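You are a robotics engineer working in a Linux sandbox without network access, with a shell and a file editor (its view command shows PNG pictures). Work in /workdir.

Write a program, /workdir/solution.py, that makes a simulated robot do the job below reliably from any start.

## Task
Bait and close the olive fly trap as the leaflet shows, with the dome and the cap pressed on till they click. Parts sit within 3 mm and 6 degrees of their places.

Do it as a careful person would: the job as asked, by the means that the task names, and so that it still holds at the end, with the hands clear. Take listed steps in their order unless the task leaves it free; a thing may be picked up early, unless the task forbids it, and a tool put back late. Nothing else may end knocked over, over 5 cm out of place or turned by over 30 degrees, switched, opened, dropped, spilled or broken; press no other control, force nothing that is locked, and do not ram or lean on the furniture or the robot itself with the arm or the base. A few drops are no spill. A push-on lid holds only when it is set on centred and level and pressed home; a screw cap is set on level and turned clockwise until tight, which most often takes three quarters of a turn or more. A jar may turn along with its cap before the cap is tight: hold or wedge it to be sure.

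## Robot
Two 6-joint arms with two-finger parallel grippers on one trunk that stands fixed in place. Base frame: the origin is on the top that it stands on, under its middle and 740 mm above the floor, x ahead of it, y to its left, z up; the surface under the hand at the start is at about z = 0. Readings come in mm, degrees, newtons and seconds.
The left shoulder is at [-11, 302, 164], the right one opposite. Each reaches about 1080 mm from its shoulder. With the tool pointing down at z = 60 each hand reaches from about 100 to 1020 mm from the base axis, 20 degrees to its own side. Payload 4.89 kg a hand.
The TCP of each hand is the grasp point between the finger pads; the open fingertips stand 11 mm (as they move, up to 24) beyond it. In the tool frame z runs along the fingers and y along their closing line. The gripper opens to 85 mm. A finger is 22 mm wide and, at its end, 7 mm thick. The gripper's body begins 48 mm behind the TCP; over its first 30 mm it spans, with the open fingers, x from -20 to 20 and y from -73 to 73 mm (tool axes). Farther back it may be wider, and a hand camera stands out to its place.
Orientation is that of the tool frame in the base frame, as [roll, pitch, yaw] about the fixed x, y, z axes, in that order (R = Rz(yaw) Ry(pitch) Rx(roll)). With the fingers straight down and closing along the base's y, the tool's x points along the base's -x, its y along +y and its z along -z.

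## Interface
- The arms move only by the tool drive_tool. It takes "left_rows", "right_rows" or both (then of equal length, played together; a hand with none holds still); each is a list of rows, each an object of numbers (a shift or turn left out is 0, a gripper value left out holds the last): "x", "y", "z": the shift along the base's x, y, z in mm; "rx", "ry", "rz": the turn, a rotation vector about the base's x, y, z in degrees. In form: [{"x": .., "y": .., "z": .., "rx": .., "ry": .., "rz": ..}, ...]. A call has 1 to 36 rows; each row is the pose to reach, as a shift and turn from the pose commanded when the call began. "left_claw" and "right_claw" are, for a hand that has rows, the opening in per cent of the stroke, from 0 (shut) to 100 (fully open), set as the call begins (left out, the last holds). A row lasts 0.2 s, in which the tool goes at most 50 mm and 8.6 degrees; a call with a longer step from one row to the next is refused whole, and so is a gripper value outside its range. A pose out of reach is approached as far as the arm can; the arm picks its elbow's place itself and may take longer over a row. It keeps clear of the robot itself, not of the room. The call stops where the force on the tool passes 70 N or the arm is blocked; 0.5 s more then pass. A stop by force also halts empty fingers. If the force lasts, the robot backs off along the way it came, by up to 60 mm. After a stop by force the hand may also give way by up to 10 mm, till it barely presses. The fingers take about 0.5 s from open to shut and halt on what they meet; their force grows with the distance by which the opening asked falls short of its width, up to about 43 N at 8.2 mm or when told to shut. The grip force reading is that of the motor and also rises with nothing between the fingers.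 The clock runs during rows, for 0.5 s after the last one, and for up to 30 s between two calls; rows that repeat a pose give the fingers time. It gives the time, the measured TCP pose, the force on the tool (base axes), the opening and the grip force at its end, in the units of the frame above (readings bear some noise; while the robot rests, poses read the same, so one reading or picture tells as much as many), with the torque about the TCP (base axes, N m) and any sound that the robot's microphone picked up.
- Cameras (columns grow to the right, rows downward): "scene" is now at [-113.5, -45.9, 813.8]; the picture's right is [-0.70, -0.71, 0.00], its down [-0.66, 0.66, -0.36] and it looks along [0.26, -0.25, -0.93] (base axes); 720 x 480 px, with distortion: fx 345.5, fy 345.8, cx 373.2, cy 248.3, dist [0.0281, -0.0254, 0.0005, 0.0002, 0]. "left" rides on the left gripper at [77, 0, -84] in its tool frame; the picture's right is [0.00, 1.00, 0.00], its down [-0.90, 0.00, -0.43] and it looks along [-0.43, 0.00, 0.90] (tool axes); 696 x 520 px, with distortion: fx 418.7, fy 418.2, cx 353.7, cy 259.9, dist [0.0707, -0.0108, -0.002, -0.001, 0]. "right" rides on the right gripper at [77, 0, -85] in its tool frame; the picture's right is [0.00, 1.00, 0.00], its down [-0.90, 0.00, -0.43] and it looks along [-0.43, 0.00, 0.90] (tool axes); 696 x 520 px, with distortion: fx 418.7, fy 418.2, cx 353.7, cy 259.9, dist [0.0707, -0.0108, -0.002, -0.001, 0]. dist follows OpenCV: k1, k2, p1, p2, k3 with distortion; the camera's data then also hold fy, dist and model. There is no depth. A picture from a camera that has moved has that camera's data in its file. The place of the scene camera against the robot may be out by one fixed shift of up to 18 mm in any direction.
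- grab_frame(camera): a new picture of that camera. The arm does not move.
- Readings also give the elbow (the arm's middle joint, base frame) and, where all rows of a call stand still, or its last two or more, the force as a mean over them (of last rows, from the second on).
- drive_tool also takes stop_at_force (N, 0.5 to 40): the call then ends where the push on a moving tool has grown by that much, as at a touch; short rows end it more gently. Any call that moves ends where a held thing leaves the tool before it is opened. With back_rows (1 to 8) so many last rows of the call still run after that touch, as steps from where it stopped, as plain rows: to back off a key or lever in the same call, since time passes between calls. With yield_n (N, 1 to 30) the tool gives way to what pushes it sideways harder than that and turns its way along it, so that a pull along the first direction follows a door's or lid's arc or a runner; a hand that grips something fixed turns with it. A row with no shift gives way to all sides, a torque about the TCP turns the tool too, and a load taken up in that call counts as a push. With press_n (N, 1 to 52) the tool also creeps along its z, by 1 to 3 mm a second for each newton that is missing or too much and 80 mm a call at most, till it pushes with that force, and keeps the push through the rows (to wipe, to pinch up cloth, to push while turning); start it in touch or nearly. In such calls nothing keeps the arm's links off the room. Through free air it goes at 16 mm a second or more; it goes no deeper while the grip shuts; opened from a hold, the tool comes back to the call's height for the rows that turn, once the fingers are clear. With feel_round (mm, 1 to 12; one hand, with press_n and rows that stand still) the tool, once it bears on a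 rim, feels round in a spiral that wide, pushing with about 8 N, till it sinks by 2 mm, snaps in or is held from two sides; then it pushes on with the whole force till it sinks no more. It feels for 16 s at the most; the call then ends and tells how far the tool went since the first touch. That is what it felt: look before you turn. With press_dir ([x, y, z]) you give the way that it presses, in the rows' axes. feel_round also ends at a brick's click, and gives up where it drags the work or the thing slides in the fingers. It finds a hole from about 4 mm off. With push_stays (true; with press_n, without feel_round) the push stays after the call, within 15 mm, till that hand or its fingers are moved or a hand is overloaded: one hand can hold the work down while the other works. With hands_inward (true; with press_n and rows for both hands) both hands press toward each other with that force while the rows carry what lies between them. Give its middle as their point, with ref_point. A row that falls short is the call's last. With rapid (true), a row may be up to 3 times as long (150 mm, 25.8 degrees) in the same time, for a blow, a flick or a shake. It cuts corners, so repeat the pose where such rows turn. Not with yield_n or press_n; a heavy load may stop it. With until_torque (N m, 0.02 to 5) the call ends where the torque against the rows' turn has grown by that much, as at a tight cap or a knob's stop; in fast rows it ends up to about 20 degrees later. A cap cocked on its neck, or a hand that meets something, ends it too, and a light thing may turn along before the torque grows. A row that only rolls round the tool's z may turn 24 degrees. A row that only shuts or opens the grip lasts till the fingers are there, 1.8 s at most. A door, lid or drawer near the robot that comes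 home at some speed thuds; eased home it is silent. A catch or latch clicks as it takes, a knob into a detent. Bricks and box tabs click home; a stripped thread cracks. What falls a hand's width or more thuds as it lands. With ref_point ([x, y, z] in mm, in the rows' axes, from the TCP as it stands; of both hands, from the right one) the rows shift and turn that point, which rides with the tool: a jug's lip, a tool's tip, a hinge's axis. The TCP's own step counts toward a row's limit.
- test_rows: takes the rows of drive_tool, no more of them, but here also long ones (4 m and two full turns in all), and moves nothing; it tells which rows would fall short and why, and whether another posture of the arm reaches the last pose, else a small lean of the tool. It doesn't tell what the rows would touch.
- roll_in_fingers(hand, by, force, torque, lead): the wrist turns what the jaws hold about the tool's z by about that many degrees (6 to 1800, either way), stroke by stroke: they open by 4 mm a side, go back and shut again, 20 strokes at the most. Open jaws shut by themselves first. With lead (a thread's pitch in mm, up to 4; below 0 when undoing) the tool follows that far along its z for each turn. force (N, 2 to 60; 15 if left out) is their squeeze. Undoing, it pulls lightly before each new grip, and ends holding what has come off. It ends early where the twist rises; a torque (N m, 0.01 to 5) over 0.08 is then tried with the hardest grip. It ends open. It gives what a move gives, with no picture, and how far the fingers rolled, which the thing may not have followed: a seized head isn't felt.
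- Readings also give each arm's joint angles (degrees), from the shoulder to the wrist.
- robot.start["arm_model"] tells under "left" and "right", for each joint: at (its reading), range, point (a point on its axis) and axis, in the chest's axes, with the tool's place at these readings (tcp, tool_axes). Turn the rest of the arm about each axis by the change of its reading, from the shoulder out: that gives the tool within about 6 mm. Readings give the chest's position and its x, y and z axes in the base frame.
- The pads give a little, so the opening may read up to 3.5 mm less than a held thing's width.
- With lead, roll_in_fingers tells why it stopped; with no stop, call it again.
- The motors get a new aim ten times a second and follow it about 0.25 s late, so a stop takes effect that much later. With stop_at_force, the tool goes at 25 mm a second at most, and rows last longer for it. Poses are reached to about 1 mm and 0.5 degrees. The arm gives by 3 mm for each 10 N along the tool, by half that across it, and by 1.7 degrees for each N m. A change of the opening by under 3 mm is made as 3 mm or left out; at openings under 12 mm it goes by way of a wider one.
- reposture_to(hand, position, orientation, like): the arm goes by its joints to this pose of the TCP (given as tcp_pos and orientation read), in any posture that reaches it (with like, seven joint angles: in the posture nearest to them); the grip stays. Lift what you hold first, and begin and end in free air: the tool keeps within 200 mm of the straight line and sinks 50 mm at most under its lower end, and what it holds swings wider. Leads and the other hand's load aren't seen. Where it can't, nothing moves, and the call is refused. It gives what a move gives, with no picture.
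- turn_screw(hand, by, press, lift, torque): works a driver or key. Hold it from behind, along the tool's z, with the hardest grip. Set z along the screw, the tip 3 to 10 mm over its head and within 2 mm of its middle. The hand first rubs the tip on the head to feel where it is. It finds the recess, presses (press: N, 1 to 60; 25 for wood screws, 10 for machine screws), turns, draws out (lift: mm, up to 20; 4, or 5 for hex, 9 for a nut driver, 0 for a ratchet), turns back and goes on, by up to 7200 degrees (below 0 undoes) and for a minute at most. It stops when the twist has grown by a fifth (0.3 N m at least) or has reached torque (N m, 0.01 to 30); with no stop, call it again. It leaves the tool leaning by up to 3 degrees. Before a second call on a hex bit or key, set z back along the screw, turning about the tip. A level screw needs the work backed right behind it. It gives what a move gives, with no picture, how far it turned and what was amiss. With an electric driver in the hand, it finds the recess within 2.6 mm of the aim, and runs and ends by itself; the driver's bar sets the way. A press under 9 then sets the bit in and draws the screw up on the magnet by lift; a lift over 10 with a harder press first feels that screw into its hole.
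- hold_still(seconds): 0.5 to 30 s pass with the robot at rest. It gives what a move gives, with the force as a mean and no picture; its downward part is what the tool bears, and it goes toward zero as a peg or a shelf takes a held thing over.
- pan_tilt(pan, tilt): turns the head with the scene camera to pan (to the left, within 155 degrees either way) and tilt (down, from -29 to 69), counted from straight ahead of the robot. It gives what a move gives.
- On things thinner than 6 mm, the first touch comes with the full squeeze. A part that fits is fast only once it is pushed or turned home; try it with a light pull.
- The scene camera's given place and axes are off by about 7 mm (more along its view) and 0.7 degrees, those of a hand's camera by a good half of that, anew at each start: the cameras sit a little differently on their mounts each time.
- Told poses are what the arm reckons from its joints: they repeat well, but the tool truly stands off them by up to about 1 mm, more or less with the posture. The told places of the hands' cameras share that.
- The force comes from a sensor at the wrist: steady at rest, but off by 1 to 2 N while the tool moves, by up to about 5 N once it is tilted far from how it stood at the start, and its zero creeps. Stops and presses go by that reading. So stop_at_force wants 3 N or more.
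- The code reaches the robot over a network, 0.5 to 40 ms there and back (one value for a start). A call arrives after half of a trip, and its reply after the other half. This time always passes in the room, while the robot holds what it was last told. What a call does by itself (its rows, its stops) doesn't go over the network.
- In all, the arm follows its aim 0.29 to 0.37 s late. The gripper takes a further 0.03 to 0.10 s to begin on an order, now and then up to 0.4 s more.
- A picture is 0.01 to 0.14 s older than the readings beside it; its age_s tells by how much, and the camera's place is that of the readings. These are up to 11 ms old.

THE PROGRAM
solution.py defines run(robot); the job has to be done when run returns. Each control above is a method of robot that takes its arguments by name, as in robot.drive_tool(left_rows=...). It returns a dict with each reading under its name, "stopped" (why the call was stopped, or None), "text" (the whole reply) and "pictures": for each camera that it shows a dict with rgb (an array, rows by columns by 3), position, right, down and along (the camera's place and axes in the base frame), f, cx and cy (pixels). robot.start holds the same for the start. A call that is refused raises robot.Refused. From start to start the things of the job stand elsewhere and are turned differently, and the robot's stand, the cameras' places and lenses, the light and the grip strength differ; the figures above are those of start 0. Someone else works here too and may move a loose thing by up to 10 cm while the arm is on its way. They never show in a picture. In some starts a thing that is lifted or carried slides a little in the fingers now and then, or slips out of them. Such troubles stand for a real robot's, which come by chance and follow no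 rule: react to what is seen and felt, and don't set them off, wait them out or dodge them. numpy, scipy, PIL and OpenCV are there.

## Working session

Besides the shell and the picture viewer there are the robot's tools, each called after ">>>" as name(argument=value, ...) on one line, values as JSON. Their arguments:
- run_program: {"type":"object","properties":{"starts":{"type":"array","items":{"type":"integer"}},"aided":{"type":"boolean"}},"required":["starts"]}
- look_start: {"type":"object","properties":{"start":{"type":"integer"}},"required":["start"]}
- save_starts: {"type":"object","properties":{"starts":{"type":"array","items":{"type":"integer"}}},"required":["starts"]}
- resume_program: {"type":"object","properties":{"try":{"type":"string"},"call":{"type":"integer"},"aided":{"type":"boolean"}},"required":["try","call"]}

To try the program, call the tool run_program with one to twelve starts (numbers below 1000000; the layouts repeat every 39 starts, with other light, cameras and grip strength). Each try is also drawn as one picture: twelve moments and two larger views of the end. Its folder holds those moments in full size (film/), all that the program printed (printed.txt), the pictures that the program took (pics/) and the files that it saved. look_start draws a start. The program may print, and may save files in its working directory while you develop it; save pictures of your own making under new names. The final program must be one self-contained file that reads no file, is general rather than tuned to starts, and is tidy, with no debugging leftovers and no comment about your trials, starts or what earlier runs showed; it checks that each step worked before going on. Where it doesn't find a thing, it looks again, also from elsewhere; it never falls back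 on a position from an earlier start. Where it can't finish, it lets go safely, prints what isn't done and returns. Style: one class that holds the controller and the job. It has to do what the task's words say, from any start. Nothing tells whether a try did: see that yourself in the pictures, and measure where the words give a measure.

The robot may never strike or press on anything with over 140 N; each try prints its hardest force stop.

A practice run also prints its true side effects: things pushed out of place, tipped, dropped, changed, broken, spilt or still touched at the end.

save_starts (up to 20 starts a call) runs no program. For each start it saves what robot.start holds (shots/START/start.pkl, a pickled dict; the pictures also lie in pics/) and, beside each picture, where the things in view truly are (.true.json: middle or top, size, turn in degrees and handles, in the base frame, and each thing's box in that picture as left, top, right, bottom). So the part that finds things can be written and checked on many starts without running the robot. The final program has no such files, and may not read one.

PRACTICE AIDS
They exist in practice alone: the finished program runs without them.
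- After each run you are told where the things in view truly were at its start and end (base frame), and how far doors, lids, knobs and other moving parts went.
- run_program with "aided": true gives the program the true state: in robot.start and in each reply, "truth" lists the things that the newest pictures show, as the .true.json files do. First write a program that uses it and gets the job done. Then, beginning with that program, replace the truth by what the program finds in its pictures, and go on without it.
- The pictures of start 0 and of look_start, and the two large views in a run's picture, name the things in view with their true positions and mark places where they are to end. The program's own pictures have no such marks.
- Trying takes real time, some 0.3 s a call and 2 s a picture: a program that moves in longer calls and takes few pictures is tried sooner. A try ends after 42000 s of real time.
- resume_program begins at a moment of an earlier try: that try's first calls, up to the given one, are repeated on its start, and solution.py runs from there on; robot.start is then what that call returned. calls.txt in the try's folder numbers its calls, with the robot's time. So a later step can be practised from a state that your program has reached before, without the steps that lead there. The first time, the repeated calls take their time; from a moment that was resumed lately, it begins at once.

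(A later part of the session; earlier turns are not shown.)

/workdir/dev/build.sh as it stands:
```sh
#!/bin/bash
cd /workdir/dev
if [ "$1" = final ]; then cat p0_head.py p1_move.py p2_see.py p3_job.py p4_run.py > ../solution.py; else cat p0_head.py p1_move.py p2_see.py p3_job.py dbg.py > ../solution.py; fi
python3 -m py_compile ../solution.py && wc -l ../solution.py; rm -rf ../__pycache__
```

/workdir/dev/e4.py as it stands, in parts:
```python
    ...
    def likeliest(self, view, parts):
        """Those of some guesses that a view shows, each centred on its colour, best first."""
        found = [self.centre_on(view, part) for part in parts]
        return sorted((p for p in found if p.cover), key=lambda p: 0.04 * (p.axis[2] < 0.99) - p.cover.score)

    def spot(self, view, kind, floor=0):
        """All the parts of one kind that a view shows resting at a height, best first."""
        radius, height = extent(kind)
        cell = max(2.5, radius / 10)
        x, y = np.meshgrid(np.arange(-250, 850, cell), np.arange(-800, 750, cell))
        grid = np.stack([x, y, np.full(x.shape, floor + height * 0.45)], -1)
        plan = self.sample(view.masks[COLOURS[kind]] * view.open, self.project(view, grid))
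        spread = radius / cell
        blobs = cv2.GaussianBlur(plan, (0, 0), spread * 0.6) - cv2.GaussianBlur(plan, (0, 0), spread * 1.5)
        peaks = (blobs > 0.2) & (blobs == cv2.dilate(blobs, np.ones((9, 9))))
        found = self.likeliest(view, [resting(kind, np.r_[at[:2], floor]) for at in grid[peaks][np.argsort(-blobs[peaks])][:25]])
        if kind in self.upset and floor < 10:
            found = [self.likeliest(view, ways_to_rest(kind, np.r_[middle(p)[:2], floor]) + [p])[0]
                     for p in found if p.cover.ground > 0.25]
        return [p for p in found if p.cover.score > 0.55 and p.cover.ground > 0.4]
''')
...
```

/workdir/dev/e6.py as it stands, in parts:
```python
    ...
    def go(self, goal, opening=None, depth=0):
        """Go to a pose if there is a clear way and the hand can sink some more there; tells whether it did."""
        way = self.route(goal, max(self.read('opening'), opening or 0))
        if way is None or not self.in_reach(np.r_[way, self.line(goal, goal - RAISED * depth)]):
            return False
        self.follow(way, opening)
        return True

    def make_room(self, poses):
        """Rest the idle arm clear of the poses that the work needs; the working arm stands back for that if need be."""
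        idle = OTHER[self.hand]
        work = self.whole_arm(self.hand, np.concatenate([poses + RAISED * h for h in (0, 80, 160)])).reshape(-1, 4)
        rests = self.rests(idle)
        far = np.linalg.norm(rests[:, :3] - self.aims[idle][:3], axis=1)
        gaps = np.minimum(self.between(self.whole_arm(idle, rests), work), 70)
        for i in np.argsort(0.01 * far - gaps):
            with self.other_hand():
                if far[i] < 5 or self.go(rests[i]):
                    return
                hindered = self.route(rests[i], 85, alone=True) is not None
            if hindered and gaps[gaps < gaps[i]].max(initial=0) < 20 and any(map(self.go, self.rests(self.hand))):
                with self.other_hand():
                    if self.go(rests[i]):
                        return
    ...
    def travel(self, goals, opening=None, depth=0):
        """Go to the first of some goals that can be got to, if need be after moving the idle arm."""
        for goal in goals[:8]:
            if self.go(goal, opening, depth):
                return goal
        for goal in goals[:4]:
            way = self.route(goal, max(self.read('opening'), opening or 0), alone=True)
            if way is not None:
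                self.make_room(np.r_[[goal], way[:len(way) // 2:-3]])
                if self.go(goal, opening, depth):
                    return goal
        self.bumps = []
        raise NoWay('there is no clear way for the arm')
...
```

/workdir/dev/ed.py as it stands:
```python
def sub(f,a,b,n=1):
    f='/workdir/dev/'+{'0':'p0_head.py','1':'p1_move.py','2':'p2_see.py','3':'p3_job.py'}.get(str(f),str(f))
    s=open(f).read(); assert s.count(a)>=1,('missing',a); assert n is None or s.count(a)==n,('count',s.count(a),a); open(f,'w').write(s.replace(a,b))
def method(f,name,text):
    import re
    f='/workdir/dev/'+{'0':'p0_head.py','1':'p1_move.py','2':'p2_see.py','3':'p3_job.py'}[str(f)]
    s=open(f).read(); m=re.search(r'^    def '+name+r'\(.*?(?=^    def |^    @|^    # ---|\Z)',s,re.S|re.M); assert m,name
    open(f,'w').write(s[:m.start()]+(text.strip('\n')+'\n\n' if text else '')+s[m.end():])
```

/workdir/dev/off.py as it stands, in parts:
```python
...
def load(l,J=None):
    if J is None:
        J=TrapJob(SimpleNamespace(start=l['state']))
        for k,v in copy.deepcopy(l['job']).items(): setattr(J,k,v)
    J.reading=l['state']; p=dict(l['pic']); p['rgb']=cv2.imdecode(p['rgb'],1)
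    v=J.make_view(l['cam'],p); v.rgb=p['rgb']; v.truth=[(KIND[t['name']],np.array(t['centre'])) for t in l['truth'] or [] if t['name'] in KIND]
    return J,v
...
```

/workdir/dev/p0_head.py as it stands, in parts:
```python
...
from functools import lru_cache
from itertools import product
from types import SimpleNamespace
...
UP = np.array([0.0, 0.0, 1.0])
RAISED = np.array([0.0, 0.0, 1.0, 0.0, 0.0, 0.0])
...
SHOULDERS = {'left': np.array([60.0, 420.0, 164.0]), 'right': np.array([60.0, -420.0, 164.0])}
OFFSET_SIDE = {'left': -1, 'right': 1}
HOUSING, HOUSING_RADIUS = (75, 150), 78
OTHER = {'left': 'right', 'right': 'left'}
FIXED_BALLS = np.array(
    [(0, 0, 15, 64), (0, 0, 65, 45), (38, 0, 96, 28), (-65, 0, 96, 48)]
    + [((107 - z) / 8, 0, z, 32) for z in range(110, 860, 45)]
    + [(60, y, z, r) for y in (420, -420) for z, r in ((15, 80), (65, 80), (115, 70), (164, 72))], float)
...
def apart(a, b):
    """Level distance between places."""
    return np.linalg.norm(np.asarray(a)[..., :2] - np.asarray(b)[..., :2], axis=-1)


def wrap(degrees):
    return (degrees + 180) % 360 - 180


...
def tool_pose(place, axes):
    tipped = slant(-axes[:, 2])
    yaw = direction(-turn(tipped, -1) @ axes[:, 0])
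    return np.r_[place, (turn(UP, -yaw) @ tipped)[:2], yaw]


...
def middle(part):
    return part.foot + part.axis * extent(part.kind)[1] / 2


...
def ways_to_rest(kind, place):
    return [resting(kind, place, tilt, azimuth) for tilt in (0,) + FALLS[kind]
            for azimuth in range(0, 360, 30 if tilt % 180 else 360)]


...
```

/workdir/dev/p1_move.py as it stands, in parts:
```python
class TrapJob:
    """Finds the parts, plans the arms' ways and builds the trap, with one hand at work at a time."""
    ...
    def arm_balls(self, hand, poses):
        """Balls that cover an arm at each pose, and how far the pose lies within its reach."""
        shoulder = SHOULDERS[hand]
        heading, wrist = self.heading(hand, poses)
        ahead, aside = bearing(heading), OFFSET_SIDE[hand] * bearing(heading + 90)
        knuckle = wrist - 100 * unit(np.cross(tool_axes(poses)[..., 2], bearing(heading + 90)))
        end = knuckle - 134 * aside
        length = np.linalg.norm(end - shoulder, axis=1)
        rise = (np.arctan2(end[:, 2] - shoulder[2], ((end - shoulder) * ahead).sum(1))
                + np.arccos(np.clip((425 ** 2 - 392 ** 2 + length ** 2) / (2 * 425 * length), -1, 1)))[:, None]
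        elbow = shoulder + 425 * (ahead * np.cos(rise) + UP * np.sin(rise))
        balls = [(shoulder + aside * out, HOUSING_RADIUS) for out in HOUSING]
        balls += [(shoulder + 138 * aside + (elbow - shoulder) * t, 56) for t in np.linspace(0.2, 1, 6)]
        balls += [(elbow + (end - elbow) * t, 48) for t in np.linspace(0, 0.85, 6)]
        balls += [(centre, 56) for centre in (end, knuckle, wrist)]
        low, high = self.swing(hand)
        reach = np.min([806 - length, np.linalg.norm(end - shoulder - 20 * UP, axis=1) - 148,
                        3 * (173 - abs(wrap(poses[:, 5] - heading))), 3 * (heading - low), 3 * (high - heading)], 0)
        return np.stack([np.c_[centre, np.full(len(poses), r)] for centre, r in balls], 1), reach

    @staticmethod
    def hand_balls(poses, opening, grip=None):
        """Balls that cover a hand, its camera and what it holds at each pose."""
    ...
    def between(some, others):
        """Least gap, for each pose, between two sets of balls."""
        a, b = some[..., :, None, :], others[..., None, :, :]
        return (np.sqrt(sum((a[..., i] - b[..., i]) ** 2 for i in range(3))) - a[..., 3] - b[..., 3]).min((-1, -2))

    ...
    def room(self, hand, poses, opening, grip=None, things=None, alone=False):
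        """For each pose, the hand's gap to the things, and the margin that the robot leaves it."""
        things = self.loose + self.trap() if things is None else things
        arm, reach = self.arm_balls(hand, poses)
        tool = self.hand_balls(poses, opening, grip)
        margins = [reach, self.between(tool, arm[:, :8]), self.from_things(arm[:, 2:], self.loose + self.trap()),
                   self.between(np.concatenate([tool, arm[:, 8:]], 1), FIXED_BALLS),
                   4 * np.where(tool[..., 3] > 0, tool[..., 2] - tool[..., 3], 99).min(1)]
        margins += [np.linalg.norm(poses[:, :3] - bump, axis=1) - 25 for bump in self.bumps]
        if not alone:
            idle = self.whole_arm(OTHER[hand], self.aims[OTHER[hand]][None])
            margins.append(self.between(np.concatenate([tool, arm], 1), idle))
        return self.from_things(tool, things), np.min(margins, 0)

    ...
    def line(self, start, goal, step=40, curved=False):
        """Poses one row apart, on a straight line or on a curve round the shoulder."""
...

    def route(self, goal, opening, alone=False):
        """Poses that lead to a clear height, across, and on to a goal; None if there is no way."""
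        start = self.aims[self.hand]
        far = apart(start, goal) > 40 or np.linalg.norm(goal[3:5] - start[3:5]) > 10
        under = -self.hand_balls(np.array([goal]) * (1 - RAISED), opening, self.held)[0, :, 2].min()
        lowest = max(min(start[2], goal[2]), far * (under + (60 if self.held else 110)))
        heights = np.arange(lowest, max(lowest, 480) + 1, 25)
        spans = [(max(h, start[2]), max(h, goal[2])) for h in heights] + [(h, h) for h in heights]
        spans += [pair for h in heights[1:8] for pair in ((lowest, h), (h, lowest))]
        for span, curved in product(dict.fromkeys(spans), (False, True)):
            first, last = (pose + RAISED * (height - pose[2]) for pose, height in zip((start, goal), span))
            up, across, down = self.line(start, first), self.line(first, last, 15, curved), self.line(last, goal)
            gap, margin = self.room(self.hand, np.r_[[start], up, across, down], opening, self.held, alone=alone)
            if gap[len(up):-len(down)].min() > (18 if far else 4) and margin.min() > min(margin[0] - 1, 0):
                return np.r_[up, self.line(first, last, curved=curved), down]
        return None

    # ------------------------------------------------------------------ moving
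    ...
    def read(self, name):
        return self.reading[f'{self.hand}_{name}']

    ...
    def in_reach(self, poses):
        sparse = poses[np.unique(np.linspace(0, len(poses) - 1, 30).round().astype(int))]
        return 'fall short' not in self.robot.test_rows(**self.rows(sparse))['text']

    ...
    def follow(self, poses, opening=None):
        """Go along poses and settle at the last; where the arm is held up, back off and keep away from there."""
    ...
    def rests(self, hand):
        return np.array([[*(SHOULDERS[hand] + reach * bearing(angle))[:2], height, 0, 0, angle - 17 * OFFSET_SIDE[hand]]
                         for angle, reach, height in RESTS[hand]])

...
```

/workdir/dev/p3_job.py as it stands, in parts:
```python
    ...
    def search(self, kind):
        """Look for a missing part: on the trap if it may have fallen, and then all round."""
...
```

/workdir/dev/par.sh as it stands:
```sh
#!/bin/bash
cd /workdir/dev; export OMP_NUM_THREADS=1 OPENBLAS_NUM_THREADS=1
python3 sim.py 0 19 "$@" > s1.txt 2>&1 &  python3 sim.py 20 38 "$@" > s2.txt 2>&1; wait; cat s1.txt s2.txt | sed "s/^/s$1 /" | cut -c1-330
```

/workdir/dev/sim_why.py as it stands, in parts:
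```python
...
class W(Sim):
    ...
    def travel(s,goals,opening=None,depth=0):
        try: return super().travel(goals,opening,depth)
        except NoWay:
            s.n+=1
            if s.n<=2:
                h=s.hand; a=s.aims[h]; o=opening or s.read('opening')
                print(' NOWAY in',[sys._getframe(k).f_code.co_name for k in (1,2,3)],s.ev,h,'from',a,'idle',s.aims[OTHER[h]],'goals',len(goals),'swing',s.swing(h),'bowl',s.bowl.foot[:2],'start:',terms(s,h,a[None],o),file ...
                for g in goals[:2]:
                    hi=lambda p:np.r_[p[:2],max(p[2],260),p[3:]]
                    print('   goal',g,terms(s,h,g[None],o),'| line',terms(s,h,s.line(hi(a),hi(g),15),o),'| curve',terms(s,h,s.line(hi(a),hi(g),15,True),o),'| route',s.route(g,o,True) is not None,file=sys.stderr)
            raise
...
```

```bash
cd /workdir/dev; cat > pr.py <<'EOF'
from off import *
import re
np.set_printoptions(precision=0,suppress=True,linewidth=200)
st=pickle.load(open('/workdir/shots/0/start.pkl','rb')) if __import__('os').path.exists('/workdir/shots/0/start.pkl') else None
from plan_test import st
J=TrapJob(SimpleNamespace(start=dict(st))); J.aims['right']=J.rests('right')[1]; J.aims['left']=J.rests('left')[0]
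for h,b,P,t in pickle.load(open('/workdir/runs/021_start0/probe.pkl','rb')):
    m=re.search(r'\(row (\d+): ([^;]*)',t)
    mg=J.room('right',P,85)[1]; first=np.argmax(mg<0) if (mg<0).any() else None
    r=lambda i: None if i is None else (i+1,round(float(apart(P[i],SHOULDERS['right']))))
    if m:
        i=int(m.group(1))-1; arm,reach=J.arm_balls('right',P[i:i+1]); tool=J.hand_balls(P[i:i+1],85)
        print(h,b,'sim',r(i),'mine',r(first),'LATE' if first is None or first>i else '',m.group(2)[-22:],'elbow',arm[0,7,:3],'el8',arm[0,8,:3],f'self {J.between(tool,arm[:,:8])[0]:.0f} fix {J.between(arm[:,2:],FIXED_BALLS[:-8])[0]:.0f} reach {reach[0]:.0f}')
    else: print(h,b,'ok','mine',r(first))
EOF
python3 pr.py
```

```text
60 -105 sim (21, 222) mine (np.int64(20), 229)   meet the robot's body elbow [ 352. -368.  498.] el8 [ 267. -259.  498.] self -3 fix 314 reach -7
60 -85 sim (21, 222) mine (np.int64(20), 229)   meet the robot's body elbow [ 316. -271.  498.] el8 [ 199. -198.  498.] self -3 fix 236 reach -7
60 -65 sim (21, 222) mine (np.int64(20), 229)   meet the robot's body elbow [ 250. -193.  498.] el8 [ 115. -164.  498.] self -3 fix 151 reach -7
60 -45 sim (19, 222) mine (np.int64(18), 229)   meet the robot's body elbow [ 161. -141.  498.] el8 [  24. -160.  498.] self -3 fix 97 reach -7
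60 -25 sim (17, 222) mine (np.int64(16), 229)   meet the robot's body elbow [  59. -124.  498.] el8 [ -63. -188.  498.] self -3 fix 77 reach -7
60 -5 sim (19, 222) mine (np.int64(18), 229)   meet the robot's body elbow [ -42. -142.  498.] el8 [-134. -244.  498.] self -3 fix 55 reach -7
60 15 sim (21, 222) mine (np.int64(20), 229)   meet the robot's body elbow [-131. -193.  498.] el8 [-183. -321.  498.] self -3 fix 122 reach -7
60 35 sim (21, 222) mine (np.int64(20), 229)   meet the robot's body elbow [-197. -272.  498.] el8 [-202. -410.  498.] self -3 fix 191 reach -7
60 55 sim (21, 222) mine (np.int64(20), 229)   meet the robot's body elbow [-232. -369.  498.] el8 [-190. -500.  498.] self -3 fix 205 reach -7
60 75 sim (21, 222) mine (np.int64(20), 229)   meet the robot's body elbow [-232. -472.  498.] el8 [-147. -581.  498.] self -3 fix 161 reach -7
60 95 sim (5, 400) mine (np.int64(5), 400)   meet the robot's body elbow [-102. -495.  573.] el8 [  31. -530.  573.] self 270 fix -4 reach 278
150 -105 sim (26, 187) mine (np.int64(26), 187)   meet the robot's body elbow [ 443. -364.  387.] el8 [ 376. -243.  387.] self -1 fix 334 reach 52
150 -85 sim (26, 187) mine (np.int64(26), 187)   meet the robot's body elbow [ 401. -236.  387.] el8 [ 296. -146.  387.] self -1 fix 267 reach 62
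150 -65 sim (26, 187) mine (np.int64(26), 187)   meet the robot's body elbow [ 317. -131.  387.] el8 [188. -82. 387.] self -1 fix 157 reach 62
150 -45 sim (24, 187) mine (np.int64(24), 187)   meet the robot's body elbow [203. -60. 387.] el8 [ 65. -58. 387.] self -1 fix 35 reach 62
150 -25 sim (21, 194) mine (np.int64(22), 187) LATE  meet the robot's body elbow [ 61. -42. 403.] el8 [-68. -92. 403.] self 4 fix 18 reach 64
150 -5 sim (22, 201) mine (np.int64(24), 187) LATE  meet the robot's body elbow [-73. -77. 417.] el8 [-174. -171.  417.] self 10 fix -4 reach 66
150 15 sim (26, 187) mine (np.int64(26), 187)   meet the robot's body elbow [-180. -116.  387.] el8 [-251. -235.  387.] self -1 fix 89 reach 62
150 35 sim (26, 187) mine (np.int64(26), 187)   meet the robot's body elbow [-269. -217.  387.] el8 [-295. -352.  387.] self -1 fix 173 reach 62
150 55 sim (26, 187) mine (np.int64(26), 187)   meet the robot's body elbow [-319. -342.  387.] el8 [-297. -478.  387.] self -1 fix 208 reach 62
150 75 sim (26, 187) mine (np.int64(26), 187)   meet the robot's body elbow [-323. -476.  387.] el8 [-256. -597.  387.] self -1 fix 191 reach 62
150 95 sim (5, 400) mine (np.int64(5), 400)   meet the robot's body elbow [-102. -495.  573.] el8 [  31. -530.  573.] self 270 fix -4 reach 278
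250 -105 ok mine (np.int64(32), 145)
250 -85 ok mine None
250 -65 ok mine None
250 -45 ok mine None
250 -25 sim (22, 187) mine (np.int64(23), 180) LATE  meet the robot's body elbow [ 75. -43. 403.] el8 [-56. -88. 403.] self 65 fix 12 reach 161
250 -5 sim (23, 194) mine (np.int64(30), 145) LATE  meet the robot's body elbow [-63. -71. 414.] el8 [-167. -162.  414.] self 74 fix -13 reach 163
250 15 sim (30, 159) mine None LATE  meet the robot's body elbow [-128.  -61.  353.] el8 [-221. -163.  353.] self 30 fix 27 reach 160
250 35 ok mine None
250 55 ok mine None
250 75 ok mine None
250 95 sim (5, 400) mine (np.int64(5), 400)   meet the robot's body elbow [-102. -495.  573.] el8 [  31. -530.  573.] self 270 fix -4 reach 278
350 -105 ok mine (np.int64(32), 145)
350 -85 ok mine None
350 -65 ok mine None
350 -45 ok mine None
350 -25 ok mine None
350 -5 sim (27, 166) mine (np.int64(30), 145) LATE  meet the robot's body elbow [ -2. -51. 408.] el8 [-120. -122.  408.] self 119 fix -23 reach 260
350 15 sim (30, 159) mine None LATE  meet the robot's body elbow [-109.  -79.  398.] el8 [-202. -181.  398.] self 114 fix 20 reach 260
350 35 ok mine None
350 55 ok mine None
350 75 ok mine None
350 95 ok mine (np.int64(5), 400)
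450 -105 ok mine (np.int64(32), 145)
450 -85 ok mine None
450 -65 ok mine None
450 -45 ok mine None
450 -25 ok mine None
450 -5 ok mine None
450 15 ok mine None
450 35 ok mine None
450 55 ok mine None
450 75 ok mine None
450 95 ok mine (np.int64(5), 400)
600 -105 ok mine (np.int64(32), 145)
600 -85 ok mine None
600 -65 ok mine None
600 -45 ok mine None
600 -25 ok mine None
600 -5 ok mine None
600 15 ok mine None
600 35 ok mine None
600 55 ok mine None
600 75 ok mine None
600 95 ok mine (np.int64(5), 400)
```

```bash
cd /workdir/dev; cat > e7.py <<'EOF'
from ed import *
sub(1,"""                   self.between(np.concatenate([tool, arm[:, 8:]], 1), FIXED_BALLS),
""","""                   self.between(np.concatenate([tool, arm[:, 8:]], 1), FIXED_BALLS),
                   self.between(arm[:, 7:9], FIXED_BALLS) - 32,
""")
sub(1,'''    def route(self, goal, opening, alone=False):
        """Poses that lead to a clear height, across, and on to a goal; None if there is no way."""
        start = self.aims[self.hand]
''','''    def routes(self, goal, opening=None, alone=False):
        """Yield clear ways to a goal, as poses that lead to some height, across, and on to the goal."""
        start, opening = self.aims[self.hand], max(self.read('opening'), opening or 0)
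''')
sub(1,"""                return np.r_[up, self.line(first, last, curved=curved), down]
        return None
""","""                yield np.r_[up, self.line(first, last, curved=curved), down]
""")
sub(1,"""        way = self.route(goal, max(self.read('opening'), opening or 0))
        if way is None or not self.in_reach(np.r_[way, self.line(goal, goal - RAISED * depth)]):
            return False
        self.follow(way, opening)
        return True
""","""        for way in islice(self.routes(goal, opening), 3):
            if self.in_reach(np.r_[way, self.line(goal, goal - RAISED * depth)]):
                self.follow(way, opening)
                return True
        return False
""")
sub(1,"""            way = self.route(goal, max(self.read('opening'), opening or 0), alone=True)
            if way is not None:
""","""            for way in islice(self.routes(goal, opening, alone=True), 1):
""")
sub(1,"hindered = self.route(rests[i], 85, alone=True) is not None","hindered = any(len(way) for way in self.routes(rests[i], alone=True))")
sub(0,"from itertools import product","from itertools import islice, product")
sub(2,"""            found = [self.likeliest(view, ways_to_rest(kind, np.r_[middle(p)[:2], floor]) + [p])[0]
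                     for p in found if p.cover.ground > 0.25]
""","""            found = [best for p in found if p.cover.ground > 0.25
                     for best in self.likeliest(view, ways_to_rest(kind, np.r_[middle(p)[:2], floor]) + [p])[:1]]
""")
EOF
python3 e7.py; sed -i "s/s.route(g,o,True) is not None/any(len(w) for w in s.routes(g,o,True))/" sim_why.py; ./build.sh; cat > t.py <<'EOF'
from off import *
from plan_test import st
J=TrapJob(SimpleNamespace(start=dict(st))); J.aims['right']=np.array([254.5,-837.2,450,0,0,-82]); J.aims['left']=J.rests('left')[0]
P=J.line(J.aims['right'],np.array([233,-231,450,0,0,0.]))
arm,_=J.arm_balls('right',P); print(np.c_[P[:,:2],arm[:,7,:3],J.between(arm[:,7:9],FIXED_BALLS)].round())
EOF
python3 t.py; time ./par.sh 0
```

```text
1457 ../solution.py
[[ 253. -799.  186. -328.  583.  285.]
 [ 252. -761.  179. -293.  575.  251.]
 [ 250. -724.  171. -259.  566.  218.]
 [ 249. -686.  162. -227.  554.  187.]
 [ 248. -648.  152. -197.  540.  158.]
 [ 246. -610.  138. -168.  525.  130.]
 [ 245. -572.  121. -143.  509.  107.]
 [ 244. -534.   99. -121.  494.   90.]
 [ 242. -496.   67. -104.  480.   65.]
 [ 241. -458.   23.  -96.  470.   30.]
 [ 240. -420.  -36. -104.  465.   17.]
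 [ 238. -383. -102. -135.  467.   58.]
 [ 237. -345. -160. -187.  476.  132.]
 [ 236. -307. -195. -249.  488.  201.]
 [ 234. -269. -208. -307.  503.  257.]
 [ 233. -231. -202. -352.  519.  295.]]
s0 1 OK  Rt Rt Lt Lc15>0 Ld Lb Ll Lc rows 796 m10  1s []
s0 2 OK  Rt Rt Rt Rd Rb Rl Rc15>0 Lc rows 757 m4  1s []
s0 7 OK  Rt Rt Rt Rd15>0 Rd Rb Rl Rc rows 673 m0  1s []
s0 13 BAD Rt Rt rows 330 m5  1s ['no hand reaches the place of the tablet.', 'Not done: tablet, dome, basket, lure, cap.']
s0 16 BAD Rt Rt rows 323 m25  1s ['no hand reaches the place of the tablet.', 'Not done: tablet, dome, basket, lure, cap.']
s0 19 OK  Rt Rt Rt45>0 Lt Rd Rb Rl Rc rows 771 m7  1s []
s0 20 OK  Lt Lt Lt Ld15>0 Lc15>0 Ld Lb Ll Lc rows 850 m7  2s []
s0 21 OK  Rt Lt Lt15>0 Lt Rd Rb Ll Lc rows 862 m6  2s []
s0 22 OK  Rt Rt Lt30>0 Lt Ld Lb Ll Lc15>0 Lc rows 972 m2  5s ['there is no clear way for the arm.']
s0 24 BAD Lt rows 304 m1  1s ['no hand reaches the place of the tablet.', 'Not done: tablet, tablet, dome, basket, lure, cap.']
s0 25 OK  Rt Lt Rt0>0 Lt Rl0>0 Ld Lb Ll Lc rows 1031 m2  2s []
s0 26 OK  Rt Rt Rt30>0 Rt Rd Rb Rl Rc rows 624 m4  1s []
s0 27 BAD Lt Lt rows 412 m3  1s ['no hand reaches the place of the tablet.', 'Not done: tablet, dome, basket, lure, cap.']
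s0 30 OK  Rt Rt Lt15>0 Lt Ld Lb Ll Rc rows 793 m7  2s []
s0 32 OK  Rt Rt Lt Ld15>0 Rc0>0 Ld Lb Ll Lc rows 922 m6  2s []
s0 36 OK  Rt Rt Rt Rd Rb Rl30>0 Rl Rc rows 661 m7  1s []
s0 38 OK  Rt Lt Lt30>0 Lt Ll15>0 Rc15>0 Ld Lb Ll Lc rows 1051 m2  2s []
real	0m33.129s
user	0m57.152s
sys	0m0.208s
```

```bash
cd /workdir/dev; cat > t.py <<'EOF'
from off import *
from plan_test import st
import re,glob
np.set_printoptions(precision=0,suppress=True,linewidth=200)
J=TrapJob(SimpleNamespace(start=dict(st)))
R=[]
for f in glob.glob('/workdir/runs/0[12][0789]_start*/dbg.txt'):
    for m in re.finditer(r'#\d+ t[\d.]+ ([lr]) n\d+ (\[.*?\]) (\[.*?\])',open(f).read()):
        h={'l':'left','r':'right'}[m[1]]; P=tool_pose(eval(m[2]),Rotation.from_euler('xyz',eval(m[3]),degrees=True).as_matrix())
        arm,_=J.arm_balls(h,P[None]); R.append((J.between(arm[:,7:8],FIXED_BALLS)[0],J.between(arm[:,8:9],FIXED_BALLS)[0],J.between(arm[:,9:14],FIXED_BALLS[4:-8])[0],h,P,arm[0,7,:3],arm[0,8,:3],f[14:26]))
for k in (0,1,2):
    R.sort(key=lambda r:r[k]); seen=set()
    for r in R:
        if r[-1] not in seen and len(seen)<5: seen.add(r[-1]); print(k,np.array(r[:3]),*r[3:])
EOF
python3 t.py
```

```text
0 [  0. 144. 152.] left [ 213. -427.   41.    0.    1. -127.] [ 50.  25. 373.] [181.  70. 373.] 020_start24/
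0 [ 26. 162. 154.] left [ 189. -343.   38.   -0.   -0.  -91.] [ 34.  81. 454.] [164. 128. 454.] 020_start27/
0 [ 28. 168. 165.] left [ 219. -369.  108.    0.    0.  -45.] [ 44.  77. 450.] [173. 126. 450.] 020_start7/d
0 [ 30. 173. 178.] left [ 256. -381.   39.   -0.    0.  176.] [ 68.  49. 413.] [195. 103. 413.] 019_start13/
0 [ 30. 174. 179.] left [ 257. -381.   38.   -0.   -0.  176.] [ 69.  48. 411.] [196. 102. 411.] 020_start13/
1 [ 69. 139.  58.] left [  -3. -257.   34.   -0.    0. -105.] [-51. 156. 507.] [ 86. 171. 507.] 020_start13/
1 [ 69. 140.  58.] left [  -3. -257.   34.   -0.   -0. -105.] [-51. 157. 508.] [ 86. 172. 508.] 019_start13/
1 [  0. 144. 152.] left [ 213. -427.   41.    0.    1. -127.] [ 50.  25. 373.] [181.  70. 373.] 020_start24/
1 [ 26. 162. 154.] left [ 189. -343.   38.   -0.   -0.  -91.] [ 34.  81. 454.] [164. 128. 454.] 020_start27/
1 [ 43. 165. 137.] left [ 138. -291.   35.   -0.    0. -105.] [  8. 118. 489.] [140. 158. 489.] 019_start11/
2 [ 69. 139.  58.] left [  -3. -257.   34.   -0.    0. -105.] [-51. 156. 507.] [ 86. 171. 507.] 020_start13/
2 [ 69. 140.  58.] left [  -3. -257.   34.   -0.   -0. -105.] [-51. 157. 508.] [ 86. 172. 508.] 019_start13/
2 [103. 185.  91.] left [  47. -198.   34.   -0.   -0.   30.] [-35. 189. 535.] [101. 216. 535.] 019_start15/
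2 [ 83. 179. 112.] left [  78. -224.   34.    0.   -0.  135.] [-21. 168. 524.] [113. 201. 524.] 020_start27/
2 [111. 208. 127.] left [  98. -177.   34.    0.    0.  -15.] [-17. 194. 542.] [116. 233. 542.] 018_start4/d
```

```bash
cd /workdir/dev; cat > e8.py <<'EOF'
from ed import *
sub(1,"""                   self.between(arm[:, 7:9], FIXED_BALLS) - 32,
""","")
sub(1,"""        reach = np.min([806 - length, np.linalg.norm(end - shoulder - 20 * UP, axis=1) - 148,
                        3 * (173 - abs(wrap(poses[:, 5] - heading))), 3 * (heading - low), 3 * (high - heading)], 0)
        return np.stack([np.c_[centre, np.full(len(poses), r)] for centre, r in balls], 1), reach
""","""        limits = [806 - length, np.linalg.norm(end - shoulder - 20 * UP, axis=1) - 148,
                  3 * (173 - abs(wrap(poses[:, 5] - heading))), 3 * (heading - low), 3 * (high - heading)]
        limits += [apart(elbow + aside * out, MAST) - 104 for out in (0, 70, 138)]
        return np.stack([np.c_[centre, np.full(len(poses), r)] for centre, r in balls], 1), np.min(limits, 0)
""")
sub(0,"HOUSING, HOUSING_RADIUS = (75, 150), 78\n","HOUSING, HOUSING_RADIUS = (75, 150), 78\nMAST = np.array([-60.0, 0.0, 0.0])\n")
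EOF
python3 e8.py; ./build.sh; python3 pr.py | grep -E "LATE|ok mine \(" | cut -c1-100; ./par.sh 0 | grep -E "BAD|\['|m-"
```

```text
1458 ../solution.py
250 -105 ok mine (np.int64(32), 145)
350 -105 ok mine (np.int64(32), 145)
350 -25 ok mine (np.int64(23), 180)
350 95 ok mine (np.int64(5), 400)
450 -105 ok mine (np.int64(32), 145)
450 -5 ok mine (np.int64(30), 145)
450 15 ok mine (np.int64(31), 152)
450 95 ok mine (np.int64(5), 400)
600 -105 ok mine (np.int64(32), 145)
600 95 ok mine (np.int64(5), 400)
```

>>> run_program(starts=[16,19,24,27,17,18,21,22,23,25], aided=true)

```text
start 16: the program ran to its end; ended at 329 s after 280 calls; force stops 0; side effects: none; picture: runs/022_start16/film.png
truly, at the start (base frame, mm): fly trap bowl middle [318.0, -425.0, 22.0], turned -96.0 degrees; bait tablet middle [195.0, -124.0, 11.0], turned -4.0 degrees; bait tablet middle [250.0, -77.0, 11.0], turned -38.0 degrees; lure basket middle [229.0, -201.0, 19.0], turned 60.0 degrees; scent lure middle [272.0, -9.0, 22.0], turned -7.0 degrees; clear trap dome middle [409.0, -168.0, 48.0], turned 155.0 degrees; hanger cap middle [443.0, -331.0, 29.0], turned 49.0 degrees; leaflet middle [530.0, 45.0, 133.0], turned -46.0 degrees
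truly, at the end (base frame, mm): fly trap bowl middle [319.0, -426.0, 22.0], turned -96.0 degrees; bait tablet middle [345.0, -391.0, 15.0], turned 65.0 degrees; bait tablet middle [274.0, -422.0, 15.0], turned -111.0 degrees; bait tablet middle [336.0, -466.0, 15.0], turned -164.0 degrees; clear trap dome middle [319.0, -426.0, 82.0], turned 175.0 degrees; hanger cap middle [319.0, -426.0, 147.0], turned 22.0 degrees
The trap is baited and closed.
calls 280 pics 49 real 324 fmax 30

start 19: the program ran to its end; ended at 400 s after 385 calls; force stops 0; side effects: none; picture: runs/022_start19/film.png
truly, at the start (base frame, mm): fly trap bowl middle [234.0, -225.0, 22.0], turned 117.0 degrees; bait tablet middle [397.0, -154.0, 11.0], turned -17.0 degrees; bait tablet middle [358.0, -327.0, 11.0], turned 18.0 degrees; lure basket middle [91.0, -95.0, 19.0], turned 98.0 degrees; scent lure middle [370.0, -104.0, 22.0], turned 118.0 degrees; clear trap dome middle [415.0, -519.0, 48.0], turned -149.0 degrees; hanger cap middle [539.0, -314.0, 29.0], turned -107.0 degrees; leaflet middle [502.0, 66.0, 133.0], turned -49.0 degrees
truly, at the end (base frame, mm): fly trap bowl middle [234.0, -225.0, 22.0], turned 117.0 degrees; bait tablet middle [399.0, -209.0, 11.0], turned -73.0 degrees; bait tablet middle [274.0, -205.0, 15.0], turned -59.0 degrees; lure basket middle [91.0, -95.0, 19.0], turned 98.0 degrees; scent lure middle [370.0, -104.0, 22.0], turned 118.0 degrees; clear trap dome middle [415.0, -519.0, 48.0], turned -149.0 degrees; hanger cap middle [539.0, -314.0, 29.0], turned -107.0 degrees
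Setback: the arm was held up on its way.
Setback: there is no clear way for the arm.
Setback: the arm was held up on its way.
Setback: there is no clear way for the arm.
Setback: the arm was held up on its way.
Setback: there is no clear way for the arm.
Setback: the arm was held up on its way.
Setback: there is no clear way for the arm.
Setback: the arm was held up on its way.
Setback: there is no clear way for the arm.
Setback: the arm was held up on its way.
Setback: there is no clear way for the arm.
Setback: the arm was held up on its way.
Setback: there is no clear way for the arm.
Setback: the arm was held up on its way.
Not done: tablet, tablet, dome, basket, lure, cap.
calls 385 pics 90 real 412 fmax 30

start 24: the program ran to its end; ended at 506 s after 418 calls; force stops 0; side effects: none; picture: runs/022_start24/film.png
truly, at the start (base frame, mm): fly trap bowl middle [239.0, -393.0, 22.0], turned -36.0 degrees; bait tablet middle [116.0, -176.0, 11.0], turned 45.0 degrees; bait tablet middle [372.0, -255.0, 11.0], turned -179.0 degrees; bait tablet middle [183.0, -247.0, 11.0], turned 63.0 degrees; lure basket middle [286.0, -38.0, 19.0], turned 154.0 degrees; scent lure middle [284.0, -284.0, 22.0], turned 102.0 degrees; clear trap dome middle [542.0, -474.0, 48.0], turned -106.0 degrees; hanger cap middle [241.0, -124.0, 29.0], turned 94.0 degrees; leaflet middle [484.0, 56.0, 133.0], turned -47.0 degrees
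truly, at the end (base frame, mm): fly trap bowl middle [238.0, -393.0, 22.0], turned -37.0 degrees; bait tablet middle [212.0, -427.0, 15.0], turned 152.0 degrees; bait tablet middle [282.0, -397.0, 15.0], turned -67.0 degrees; bait tablet middle [221.0, -351.0, 15.0], turned -160.0 degrees; lure basket middle [238.0, -392.0, 118.0], turned 160.0 degrees; clear trap dome middle [238.0, -393.0, 82.0], turned -177.0 degrees; hanger cap middle [238.0, -393.0, 147.0], turned 81.0 degrees
Setback: the tablet slipped out of the fingers.
Setback: the tablet does not rest as it seemed to.
Setback: there is no clear way for the arm.
Setback: the arm was held up on its way.
The trap is baited and closed.
calls 418 pics 75 real 494 fmax 31

start 27: the program ran to its end; ended at 478 s after 391 calls; force stops 0; side effects: none; picture: runs/022_start27/film.png
truly, at the start (base frame, mm): fly trap bowl middle [190.0, -301.0, 22.0], turned 0.0 degrees; bait tablet middle [211.0, -53.0, 11.0], turned -103.0 degrees; bait tablet middle [249.0, -29.0, 11.0], turned 106.0 degrees; bait tablet middle [77.0, -222.0, 11.0], turned -174.0 degrees; lure basket middle [49.0, -76.0, 19.0], turned 81.0 degrees; scent lure middle [199.0, -139.0, 22.0], turned -26.0 degrees; clear trap dome middle [390.0, -103.0, 48.0], turned 41.0 degrees; hanger cap middle [316.0, -437.0, 29.0], turned 127.0 degrees; leaflet middle [509.0, 45.0, 133.0], turned -46.0 degrees; taped carton of refills middle [806.0, -269.0, 55.0], turned -50.0 degrees
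truly, at the end (base frame, mm): fly trap bowl middle [189.0, -304.0, 22.0], turned 0.0 degrees; bait tablet middle [227.0, -283.0, 15.0], turned -89.0 degrees; bait tablet middle [151.0, -282.0, 15.0], turned -132.0 degrees; bait tablet middle [189.0, -348.0, 15.0], turned -40.0 degrees; lure basket middle [189.0, -304.0, 118.0], turned 62.0 degrees; clear trap dome middle [189.0, -304.0, 82.0], turned 20.0 degrees; hanger cap middle [189.0, -304.0, 147.0], turned 120.0 degrees
Setback: the views of the basket do not agree.
Setback: the dome did not go home.
The trap is baited and closed.
calls 391 pics 71 real 473 fmax 34

start 17: the program ran to its end; ended at 317 s after 279 calls; force stops 0; side effects: none; picture: runs/022_start17/film.png
truly, at the start (base frame, mm): fly trap bowl middle [193.0, 193.0, 22.0], turned -169.0 degrees; bait tablet middle [265.0, 381.0, 11.0], turned 33.0 degrees; bait tablet middle [351.0, 308.0, 11.0], turned -99.0 degrees; bait tablet middle [393.0, 376.0, 11.0], turned 157.0 degrees; lure basket middle [292.0, 482.0, 19.0], turned 163.0 degrees; clear trap dome middle [291.0, -50.0, 48.0], turned 178.0 degrees; hanger cap middle [375.0, 240.0, 29.0], turned 29.0 degrees; leaflet middle [606.0, 254.0, 133.0], turned -78.0 degrees; taped carton of refills middle [630.0, -210.0, 55.0], turned -95.0 degrees; coil of garden wire middle [630.0, 600.0, 10.0], turned -90.0 degrees
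truly, at the end (base frame, mm): fly trap bowl middle [194.0, 194.0, 22.0], turned -168.0 degrees; bait tablet middle [160.0, 164.0, 15.0], turned 60.0 degrees; bait tablet middle [184.0, 237.0, 15.0], turned -87.0 degrees; bait tablet middle [236.0, 180.0, 15.0], turned 64.0 degrees; lure basket middle [194.0, 194.0, 118.0], turned 177.0 degrees; scent lure middle [195.0, 194.0, 125.0], turned -140.0 degrees; clear trap dome middle [194.0, 194.0, 82.0], turned -154.0 degrees; hanger cap middle [194.0, 194.0, 147.0], turned 13.0 degrees; taped carton of refills middle [630.0, -210.0, 55.0], turned -95.0 degrees
The trap is baited and closed.
calls 279 pics 49 real 320 fmax 38

start 18: the program ran to its end; ended at 335 s after 290 calls; force stops 0; side effects: none; picture: runs/022_start18/film.png
truly, at the start (base frame, mm): fly trap bowl middle [260.0, -216.0, 22.0], turned -40.0 degrees; bait tablet middle [312.0, -60.0, 11.0], turned -87.0 degrees; bait tablet middle [49.0, -127.0, 11.0], turned 148.0 degrees; bait tablet middle [124.0, -31.0, 11.0], turned 148.0 degrees; lure basket middle [210.0, -88.0, 19.0], turned 81.0 degrees; scent lure middle [122.0, -99.0, 22.0], turned -99.0 degrees; clear trap dome middle [429.0, -306.0, 48.0], turned -141.0 degrees; hanger cap middle [473.0, -463.0, 29.0], turned -96.0 degrees; leaflet middle [495.0, 32.0, 133.0], turned -48.0 degrees
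truly, at the end (base frame, mm): fly trap bowl middle [261.0, -218.0, 22.0], turned -40.0 degrees; bait tablet middle [245.0, -176.0, 15.0], turned -82.0 degrees; bait tablet middle [305.0, -225.0, 15.0], turned 32.0 degrees; bait tablet middle [233.0, -252.0, 15.0], turned -117.0 degrees; lure basket middle [261.0, -218.0, 118.0], turned 88.0 degrees; scent lure middle [261.0, -218.0, 125.0], turned -92.0 degrees; clear trap dome middle [261.0, -218.0, 82.0], turned -136.0 degrees; hanger cap middle [261.0, -218.0, 147.0], turned -96.0 degrees
The trap is baited and closed.
calls 290 pics 49 real 330 fmax 36

start 21: the program ran to its end; ended at 449 s after 429 calls; force stops 0; side effects: none; picture: runs/022_start21/film.png
truly, at the start (base frame, mm): fly trap bowl middle [245.0, -227.0, 22.0], turned -42.0 degrees; bait tablet middle [100.0, -178.0, 11.0], turned -138.0 degrees; bait tablet middle [159.0, -345.0, 11.0], turned 40.0 degrees; bait tablet middle [354.0, -156.0, 11.0], turned -31.0 degrees; lure basket middle [105.0, -42.0, 19.0], turned 60.0 degrees; scent lure middle [157.0, -282.0, 22.0], turned -38.0 degrees; clear trap dome middle [370.0, -446.0, 48.0], turned -96.0 degrees; hanger cap middle [299.0, -84.0, 29.0], turned 32.0 degrees; leaflet middle [445.0, 24.0, 133.0], turned -37.0 degrees
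truly, at the end (base frame, mm): fly trap bowl middle [245.0, -228.0, 22.0], turned -42.0 degrees; bait tablet middle [289.0, -238.0, 15.0], turned -151.0 degrees; bait tablet middle [216.0, -261.0, 15.0], turned 28.0 degrees; bait tablet middle [232.0, -187.0, 15.0], turned -27.0 degrees; lure basket middle [245.0, -228.0, 118.0], turned 123.0 degrees; clear trap dome middle [245.0, -228.0, 82.0], turned -48.0 degrees; hanger cap middle [245.0, -228.0, 147.0], turned 21.0 degrees
Setback: there is no clear way for the arm.
Setback: the trap is not to be seen where it was.
Setback: the basket is not in sight.
The trap is baited and closed.
calls 429 pics 84 real 437 fmax 23

start 22: the program ran to its end; ended at 325 s after 286 calls; force stops 0; side effects: none; picture: runs/022_start22/film.png
truly, at the start (base frame, mm): fly trap bowl middle [197.0, -28.0, 22.0], turned 139.0 degrees; bait tablet middle [362.0, -130.0, 11.0], turned 175.0 degrees; bait tablet middle [276.0, -153.0, 11.0], turned 89.0 degrees; lure basket middle [78.0, -257.0, 19.0], turned -83.0 degrees; scent lure middle [267.0, -277.0, 22.0], turned -108.0 degrees; clear trap dome middle [426.0, -209.0, 48.0], turned 49.0 degrees; leaflet middle [496.0, 35.0, 133.0], turned -46.0 degrees
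truly, at the end (base frame, mm): fly trap bowl middle [197.0, -29.0, 22.0], turned 140.0 degrees; bait tablet middle [211.0, -71.0, 15.0], turned 133.0 degrees; bait tablet middle [154.0, -21.0, 15.0], turned 65.0 degrees; bait tablet middle [226.0, 4.0, 15.0], turned 34.0 degrees; lure basket middle [197.0, -30.0, 118.0], turned -86.0 degrees; clear trap dome middle [197.0, -29.0, 82.0], turned 54.0 degrees; hanger cap middle [197.0, -29.0, 147.0], turned -152.0 degrees
The trap is baited and closed.
calls 286 pics 49 real 329 fmax 33

start 23: the program ran to its end; ended at 326 s after 276 calls; force stops 0; side effects: none; picture: runs/022_start23/film.png
truly, at the start (base frame, mm): fly trap bowl middle [256.0, -198.0, 22.0], turned -109.0 degrees; bait tablet middle [324.0, -73.0, 11.0], turned -2.0 degrees; bait tablet middle [84.0, -71.0, 11.0], turned 68.0 degrees; lure basket middle [175.0, -7.0, 19.0], turned -1.0 degrees; scent lure middle [421.0, -286.0, 22.0], turned 81.0 degrees; clear trap dome middle [332.0, -410.0, 48.0], turned -65.0 degrees; hanger cap middle [510.0, -338.0, 29.0], turned 115.0 degrees; leaflet middle [533.0, -14.0, 133.0], turned -49.0 degrees
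truly, at the end (base frame, mm): fly trap bowl middle [258.0, -197.0, 22.0], turned -108.0 degrees; bait tablet middle [267.0, -240.0, 15.0], turned 150.0 degrees; bait tablet middle [291.0, -168.0, 15.0], turned -65.0 degrees; bait tablet middle [215.0, -183.0, 15.0], turned 125.0 degrees; scent lure middle [258.0, -198.0, 125.0], turned 93.0 degrees; clear trap dome middle [258.0, -197.0, 82.0], turned -37.0 degrees; hanger cap middle [258.0, -197.0, 147.0], turned 136.0 degrees
The trap is baited and closed.
calls 276 pics 49 real 323 fmax 26

start 25: the program ran to its end; ended at 366 s after 314 calls; force stops 0; side effects: none; picture: runs/022_start25/film.png
truly, at the start (base frame, mm): fly trap bowl middle [265.0, -306.0, 22.0], turned 14.0 degrees; bait tablet middle [37.0, -114.0, 11.0], turned -155.0 degrees; bait tablet middle [155.0, -23.0, 11.0], turned 101.0 degrees; bait tablet middle [80.0, -224.0, 11.0], turned 124.0 degrees; lure basket middle [196.0, -107.0, 19.0], turned 146.0 degrees; scent lure middle [69.0, -90.0, 22.0], turned -33.0 degrees; clear trap dome middle [391.0, -142.0, 48.0], turned 128.0 degrees; hanger cap middle [535.0, -260.0, 29.0], turned 159.0 degrees; leaflet middle [504.0, 35.0, 133.0], turned -45.0 degrees
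truly, at the end (base frame, mm): fly trap bowl middle [267.0, -307.0, 22.0], turned 15.0 degrees; bait tablet middle [298.0, -275.0, 15.0], turned -155.0 degrees; bait tablet middle [224.0, -295.0, 15.0], turned 26.0 degrees; bait tablet middle [278.0, -350.0, 15.0], turned 64.0 degrees; lure basket middle [266.0, -307.0, 118.0], turned 146.0 degrees; clear trap dome middle [267.0, -307.0, 82.0], turned 128.0 degrees; hanger cap middle [267.0, -307.0, 147.0], turned 137.0 degrees
The trap is baited and closed.
calls 314 pics 53 real 359 fmax 37
```

```bash
cd /workdir/dev; grep -vE "^   fit|^   stock|^LOOK" ../runs/022_start19/dbg.txt | cut -c1-230 | awk '/!!/{if(!n)n=NR} {a[NR]=$0} END{for(i=n-16;i<n+30;i++)print a[i]}'
```

```text
ADVANCE right tablet #72
MAKE_ROOM right  #74
PICK right tablet tablet #74
  #76 t83.6 r n14 [396.0, -154.4, 150.9] [-179.8, -0.2, -90.4] F [-0.5, -0.1, -0.6] o 36.4 0.1  
  #79 t86.0 r n7 [398.1, -157.5, 60.8] [180.0, 0.2, -89.9] F [-0.2, -0.1, 0.3] o 36.4 0.0  
  #81 t87.4 r n3 [398.1, -157.5, 60.8] [180.0, 0.2, -89.9] F [-0.3, 0.0, 0.2] o 36.4 0.1  
  #82 t89.6 r n8 [397.8, -157.5, 34.1] [-180.0, -0.3, -89.9] F [-0.2, -0.3, 0.1] o 36.4 0.0  
  #83 t91.3 r n4 [397.8, -157.5, 34.2] [-180.0, -0.3, -89.9] F [-0.1, 0.0, 1.1] o 20.0 49.9  
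  #84 t92.5 r n3 [397.9, -157.7, 49.2] [-180.0, -0.3, -89.9] F [-0.3, -0.3, -0.6] o 20.0 49.8  
ADVANCE right tablet #84
SEAT right #84
  #86 t96.0 r n14 [271.0, -206.9, 103.2] [179.8, 0.2, -152.7] F [-1.0, -0.1, -0.3] o 20.0 49.4  
FIT_HELD right  #87
   held True tablet [-3.8 -0.6 34.2] [0.  0.2] mid [ 274.8 -205.5   80. ]
  #89 t98.0 r n6 [270.3, -206.4, 59.4] [179.9, 0.4, -152.7] F [-2.6, -2.1, 15.7] o 20.0 49.7  
  #90 t99.3 r n3 [269.0, -207.6, 99.2] [-179.8, 0.1, -152.7] F [-0.1, 0.1, -0.9] o 20.0 50.0  
 !! seat the arm was held up on its way
 !! advance the arm was held up on its way
STAND_BACK right #90
  #92 t101.9 r n10 [268.8, -207.5, 300.3] [179.6, -0.1, -150.0] F [0.0, -0.5, -0.9] o 20.0 49.7  
ADVANCE right tablet #95
SEAT right #95
 !! seat there is no clear way for the arm
 !! advance there is no clear way for the arm
STAND_BACK right #95
  #97 t105.4 r n5 [268.8, -207.5, 300.2] [-179.8, 0.0, -150.1] F [0.1, -0.9, -0.5] o 20.0 49.6  
ADVANCE right tablet #100
SET_DOWN right right #100
  #102 t110.1 r n11 [396.0, -211.0, 94.2] [179.8, 0.2, -150.1] F [-1.0, -0.2, 0.0] o 20.0 50.4  
FIT_HELD right  #103
   held True tablet [-3.8 -0.8 34. ] [0.  0.7] mid [ 399.9 -209.7   71.2]
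  #104 t112.4 r n8 [395.8, -211.4, 40.0] [-180.0, 0.5, -150.1] F [-0.4, -0.4, 0.0] o 20.0 50.2  
LOWER right  #104
  #105 t113.2 r n1 [396.1, -211.2, 37.8] [-179.9, 0.6, -150.1] F [-0.4, -0.8, 0.2] o 20.0 49.5  
  #106 t114.0 r n1 [396.2, -211.1, 35.8] [-179.9, 0.6, -150.1] F [-0.6, -0.7, 0.2] o 20.0 49.8  
  #107 t114.9 r n1 [395.8, -211.1, 33.9] [-180.0, 0.5, -150.1] F [-0.3, -1.0, 0.0] o 20.0 49.2  
  #108 t115.7 r n1 [395.7, -211.2, 33.7] [179.9, 1.3, -150.1] F [-2.7, -1.2, 5.7] o 20.0 49.8  
   -> lower -0.28617735996590454 push 5.7
  #109 t116.8 r n2 [395.8, -211.2, 33.7] [179.9, 1.2, -150.1] F [-0.7, -0.9, 0.4] o 20.0 49.5  
  #110 t118.4 r n4 [395.9, -211.2, 33.7] [179.9, 1.2, -150.1] F [-0.8, -0.6, 0.5] o 36.4 0.1  
  #111 t120.2 r n6 [395.8, -212.0, 103.9] [179.9, 1.2, -150.1] F [-0.1, 0.6, -0.5] o 36.4 0.0  
ADVANCE right tablet #111
MAKE_ROOM right  #113
PICK right tablet tablet #113
  #115 t123.6 r n6 [396.8, -212.0, 150.9] [179.9, 0.2, -149.7] F [-1.0, 0.0, -0.7] o 36.4 0.1  
  #118 t125.9 r n7 [397.7, -210.9, 61.1] [179.9, 0.2, -149.6] F [-0.6, 0.5, 0.1] o 36.4 0.1  
```

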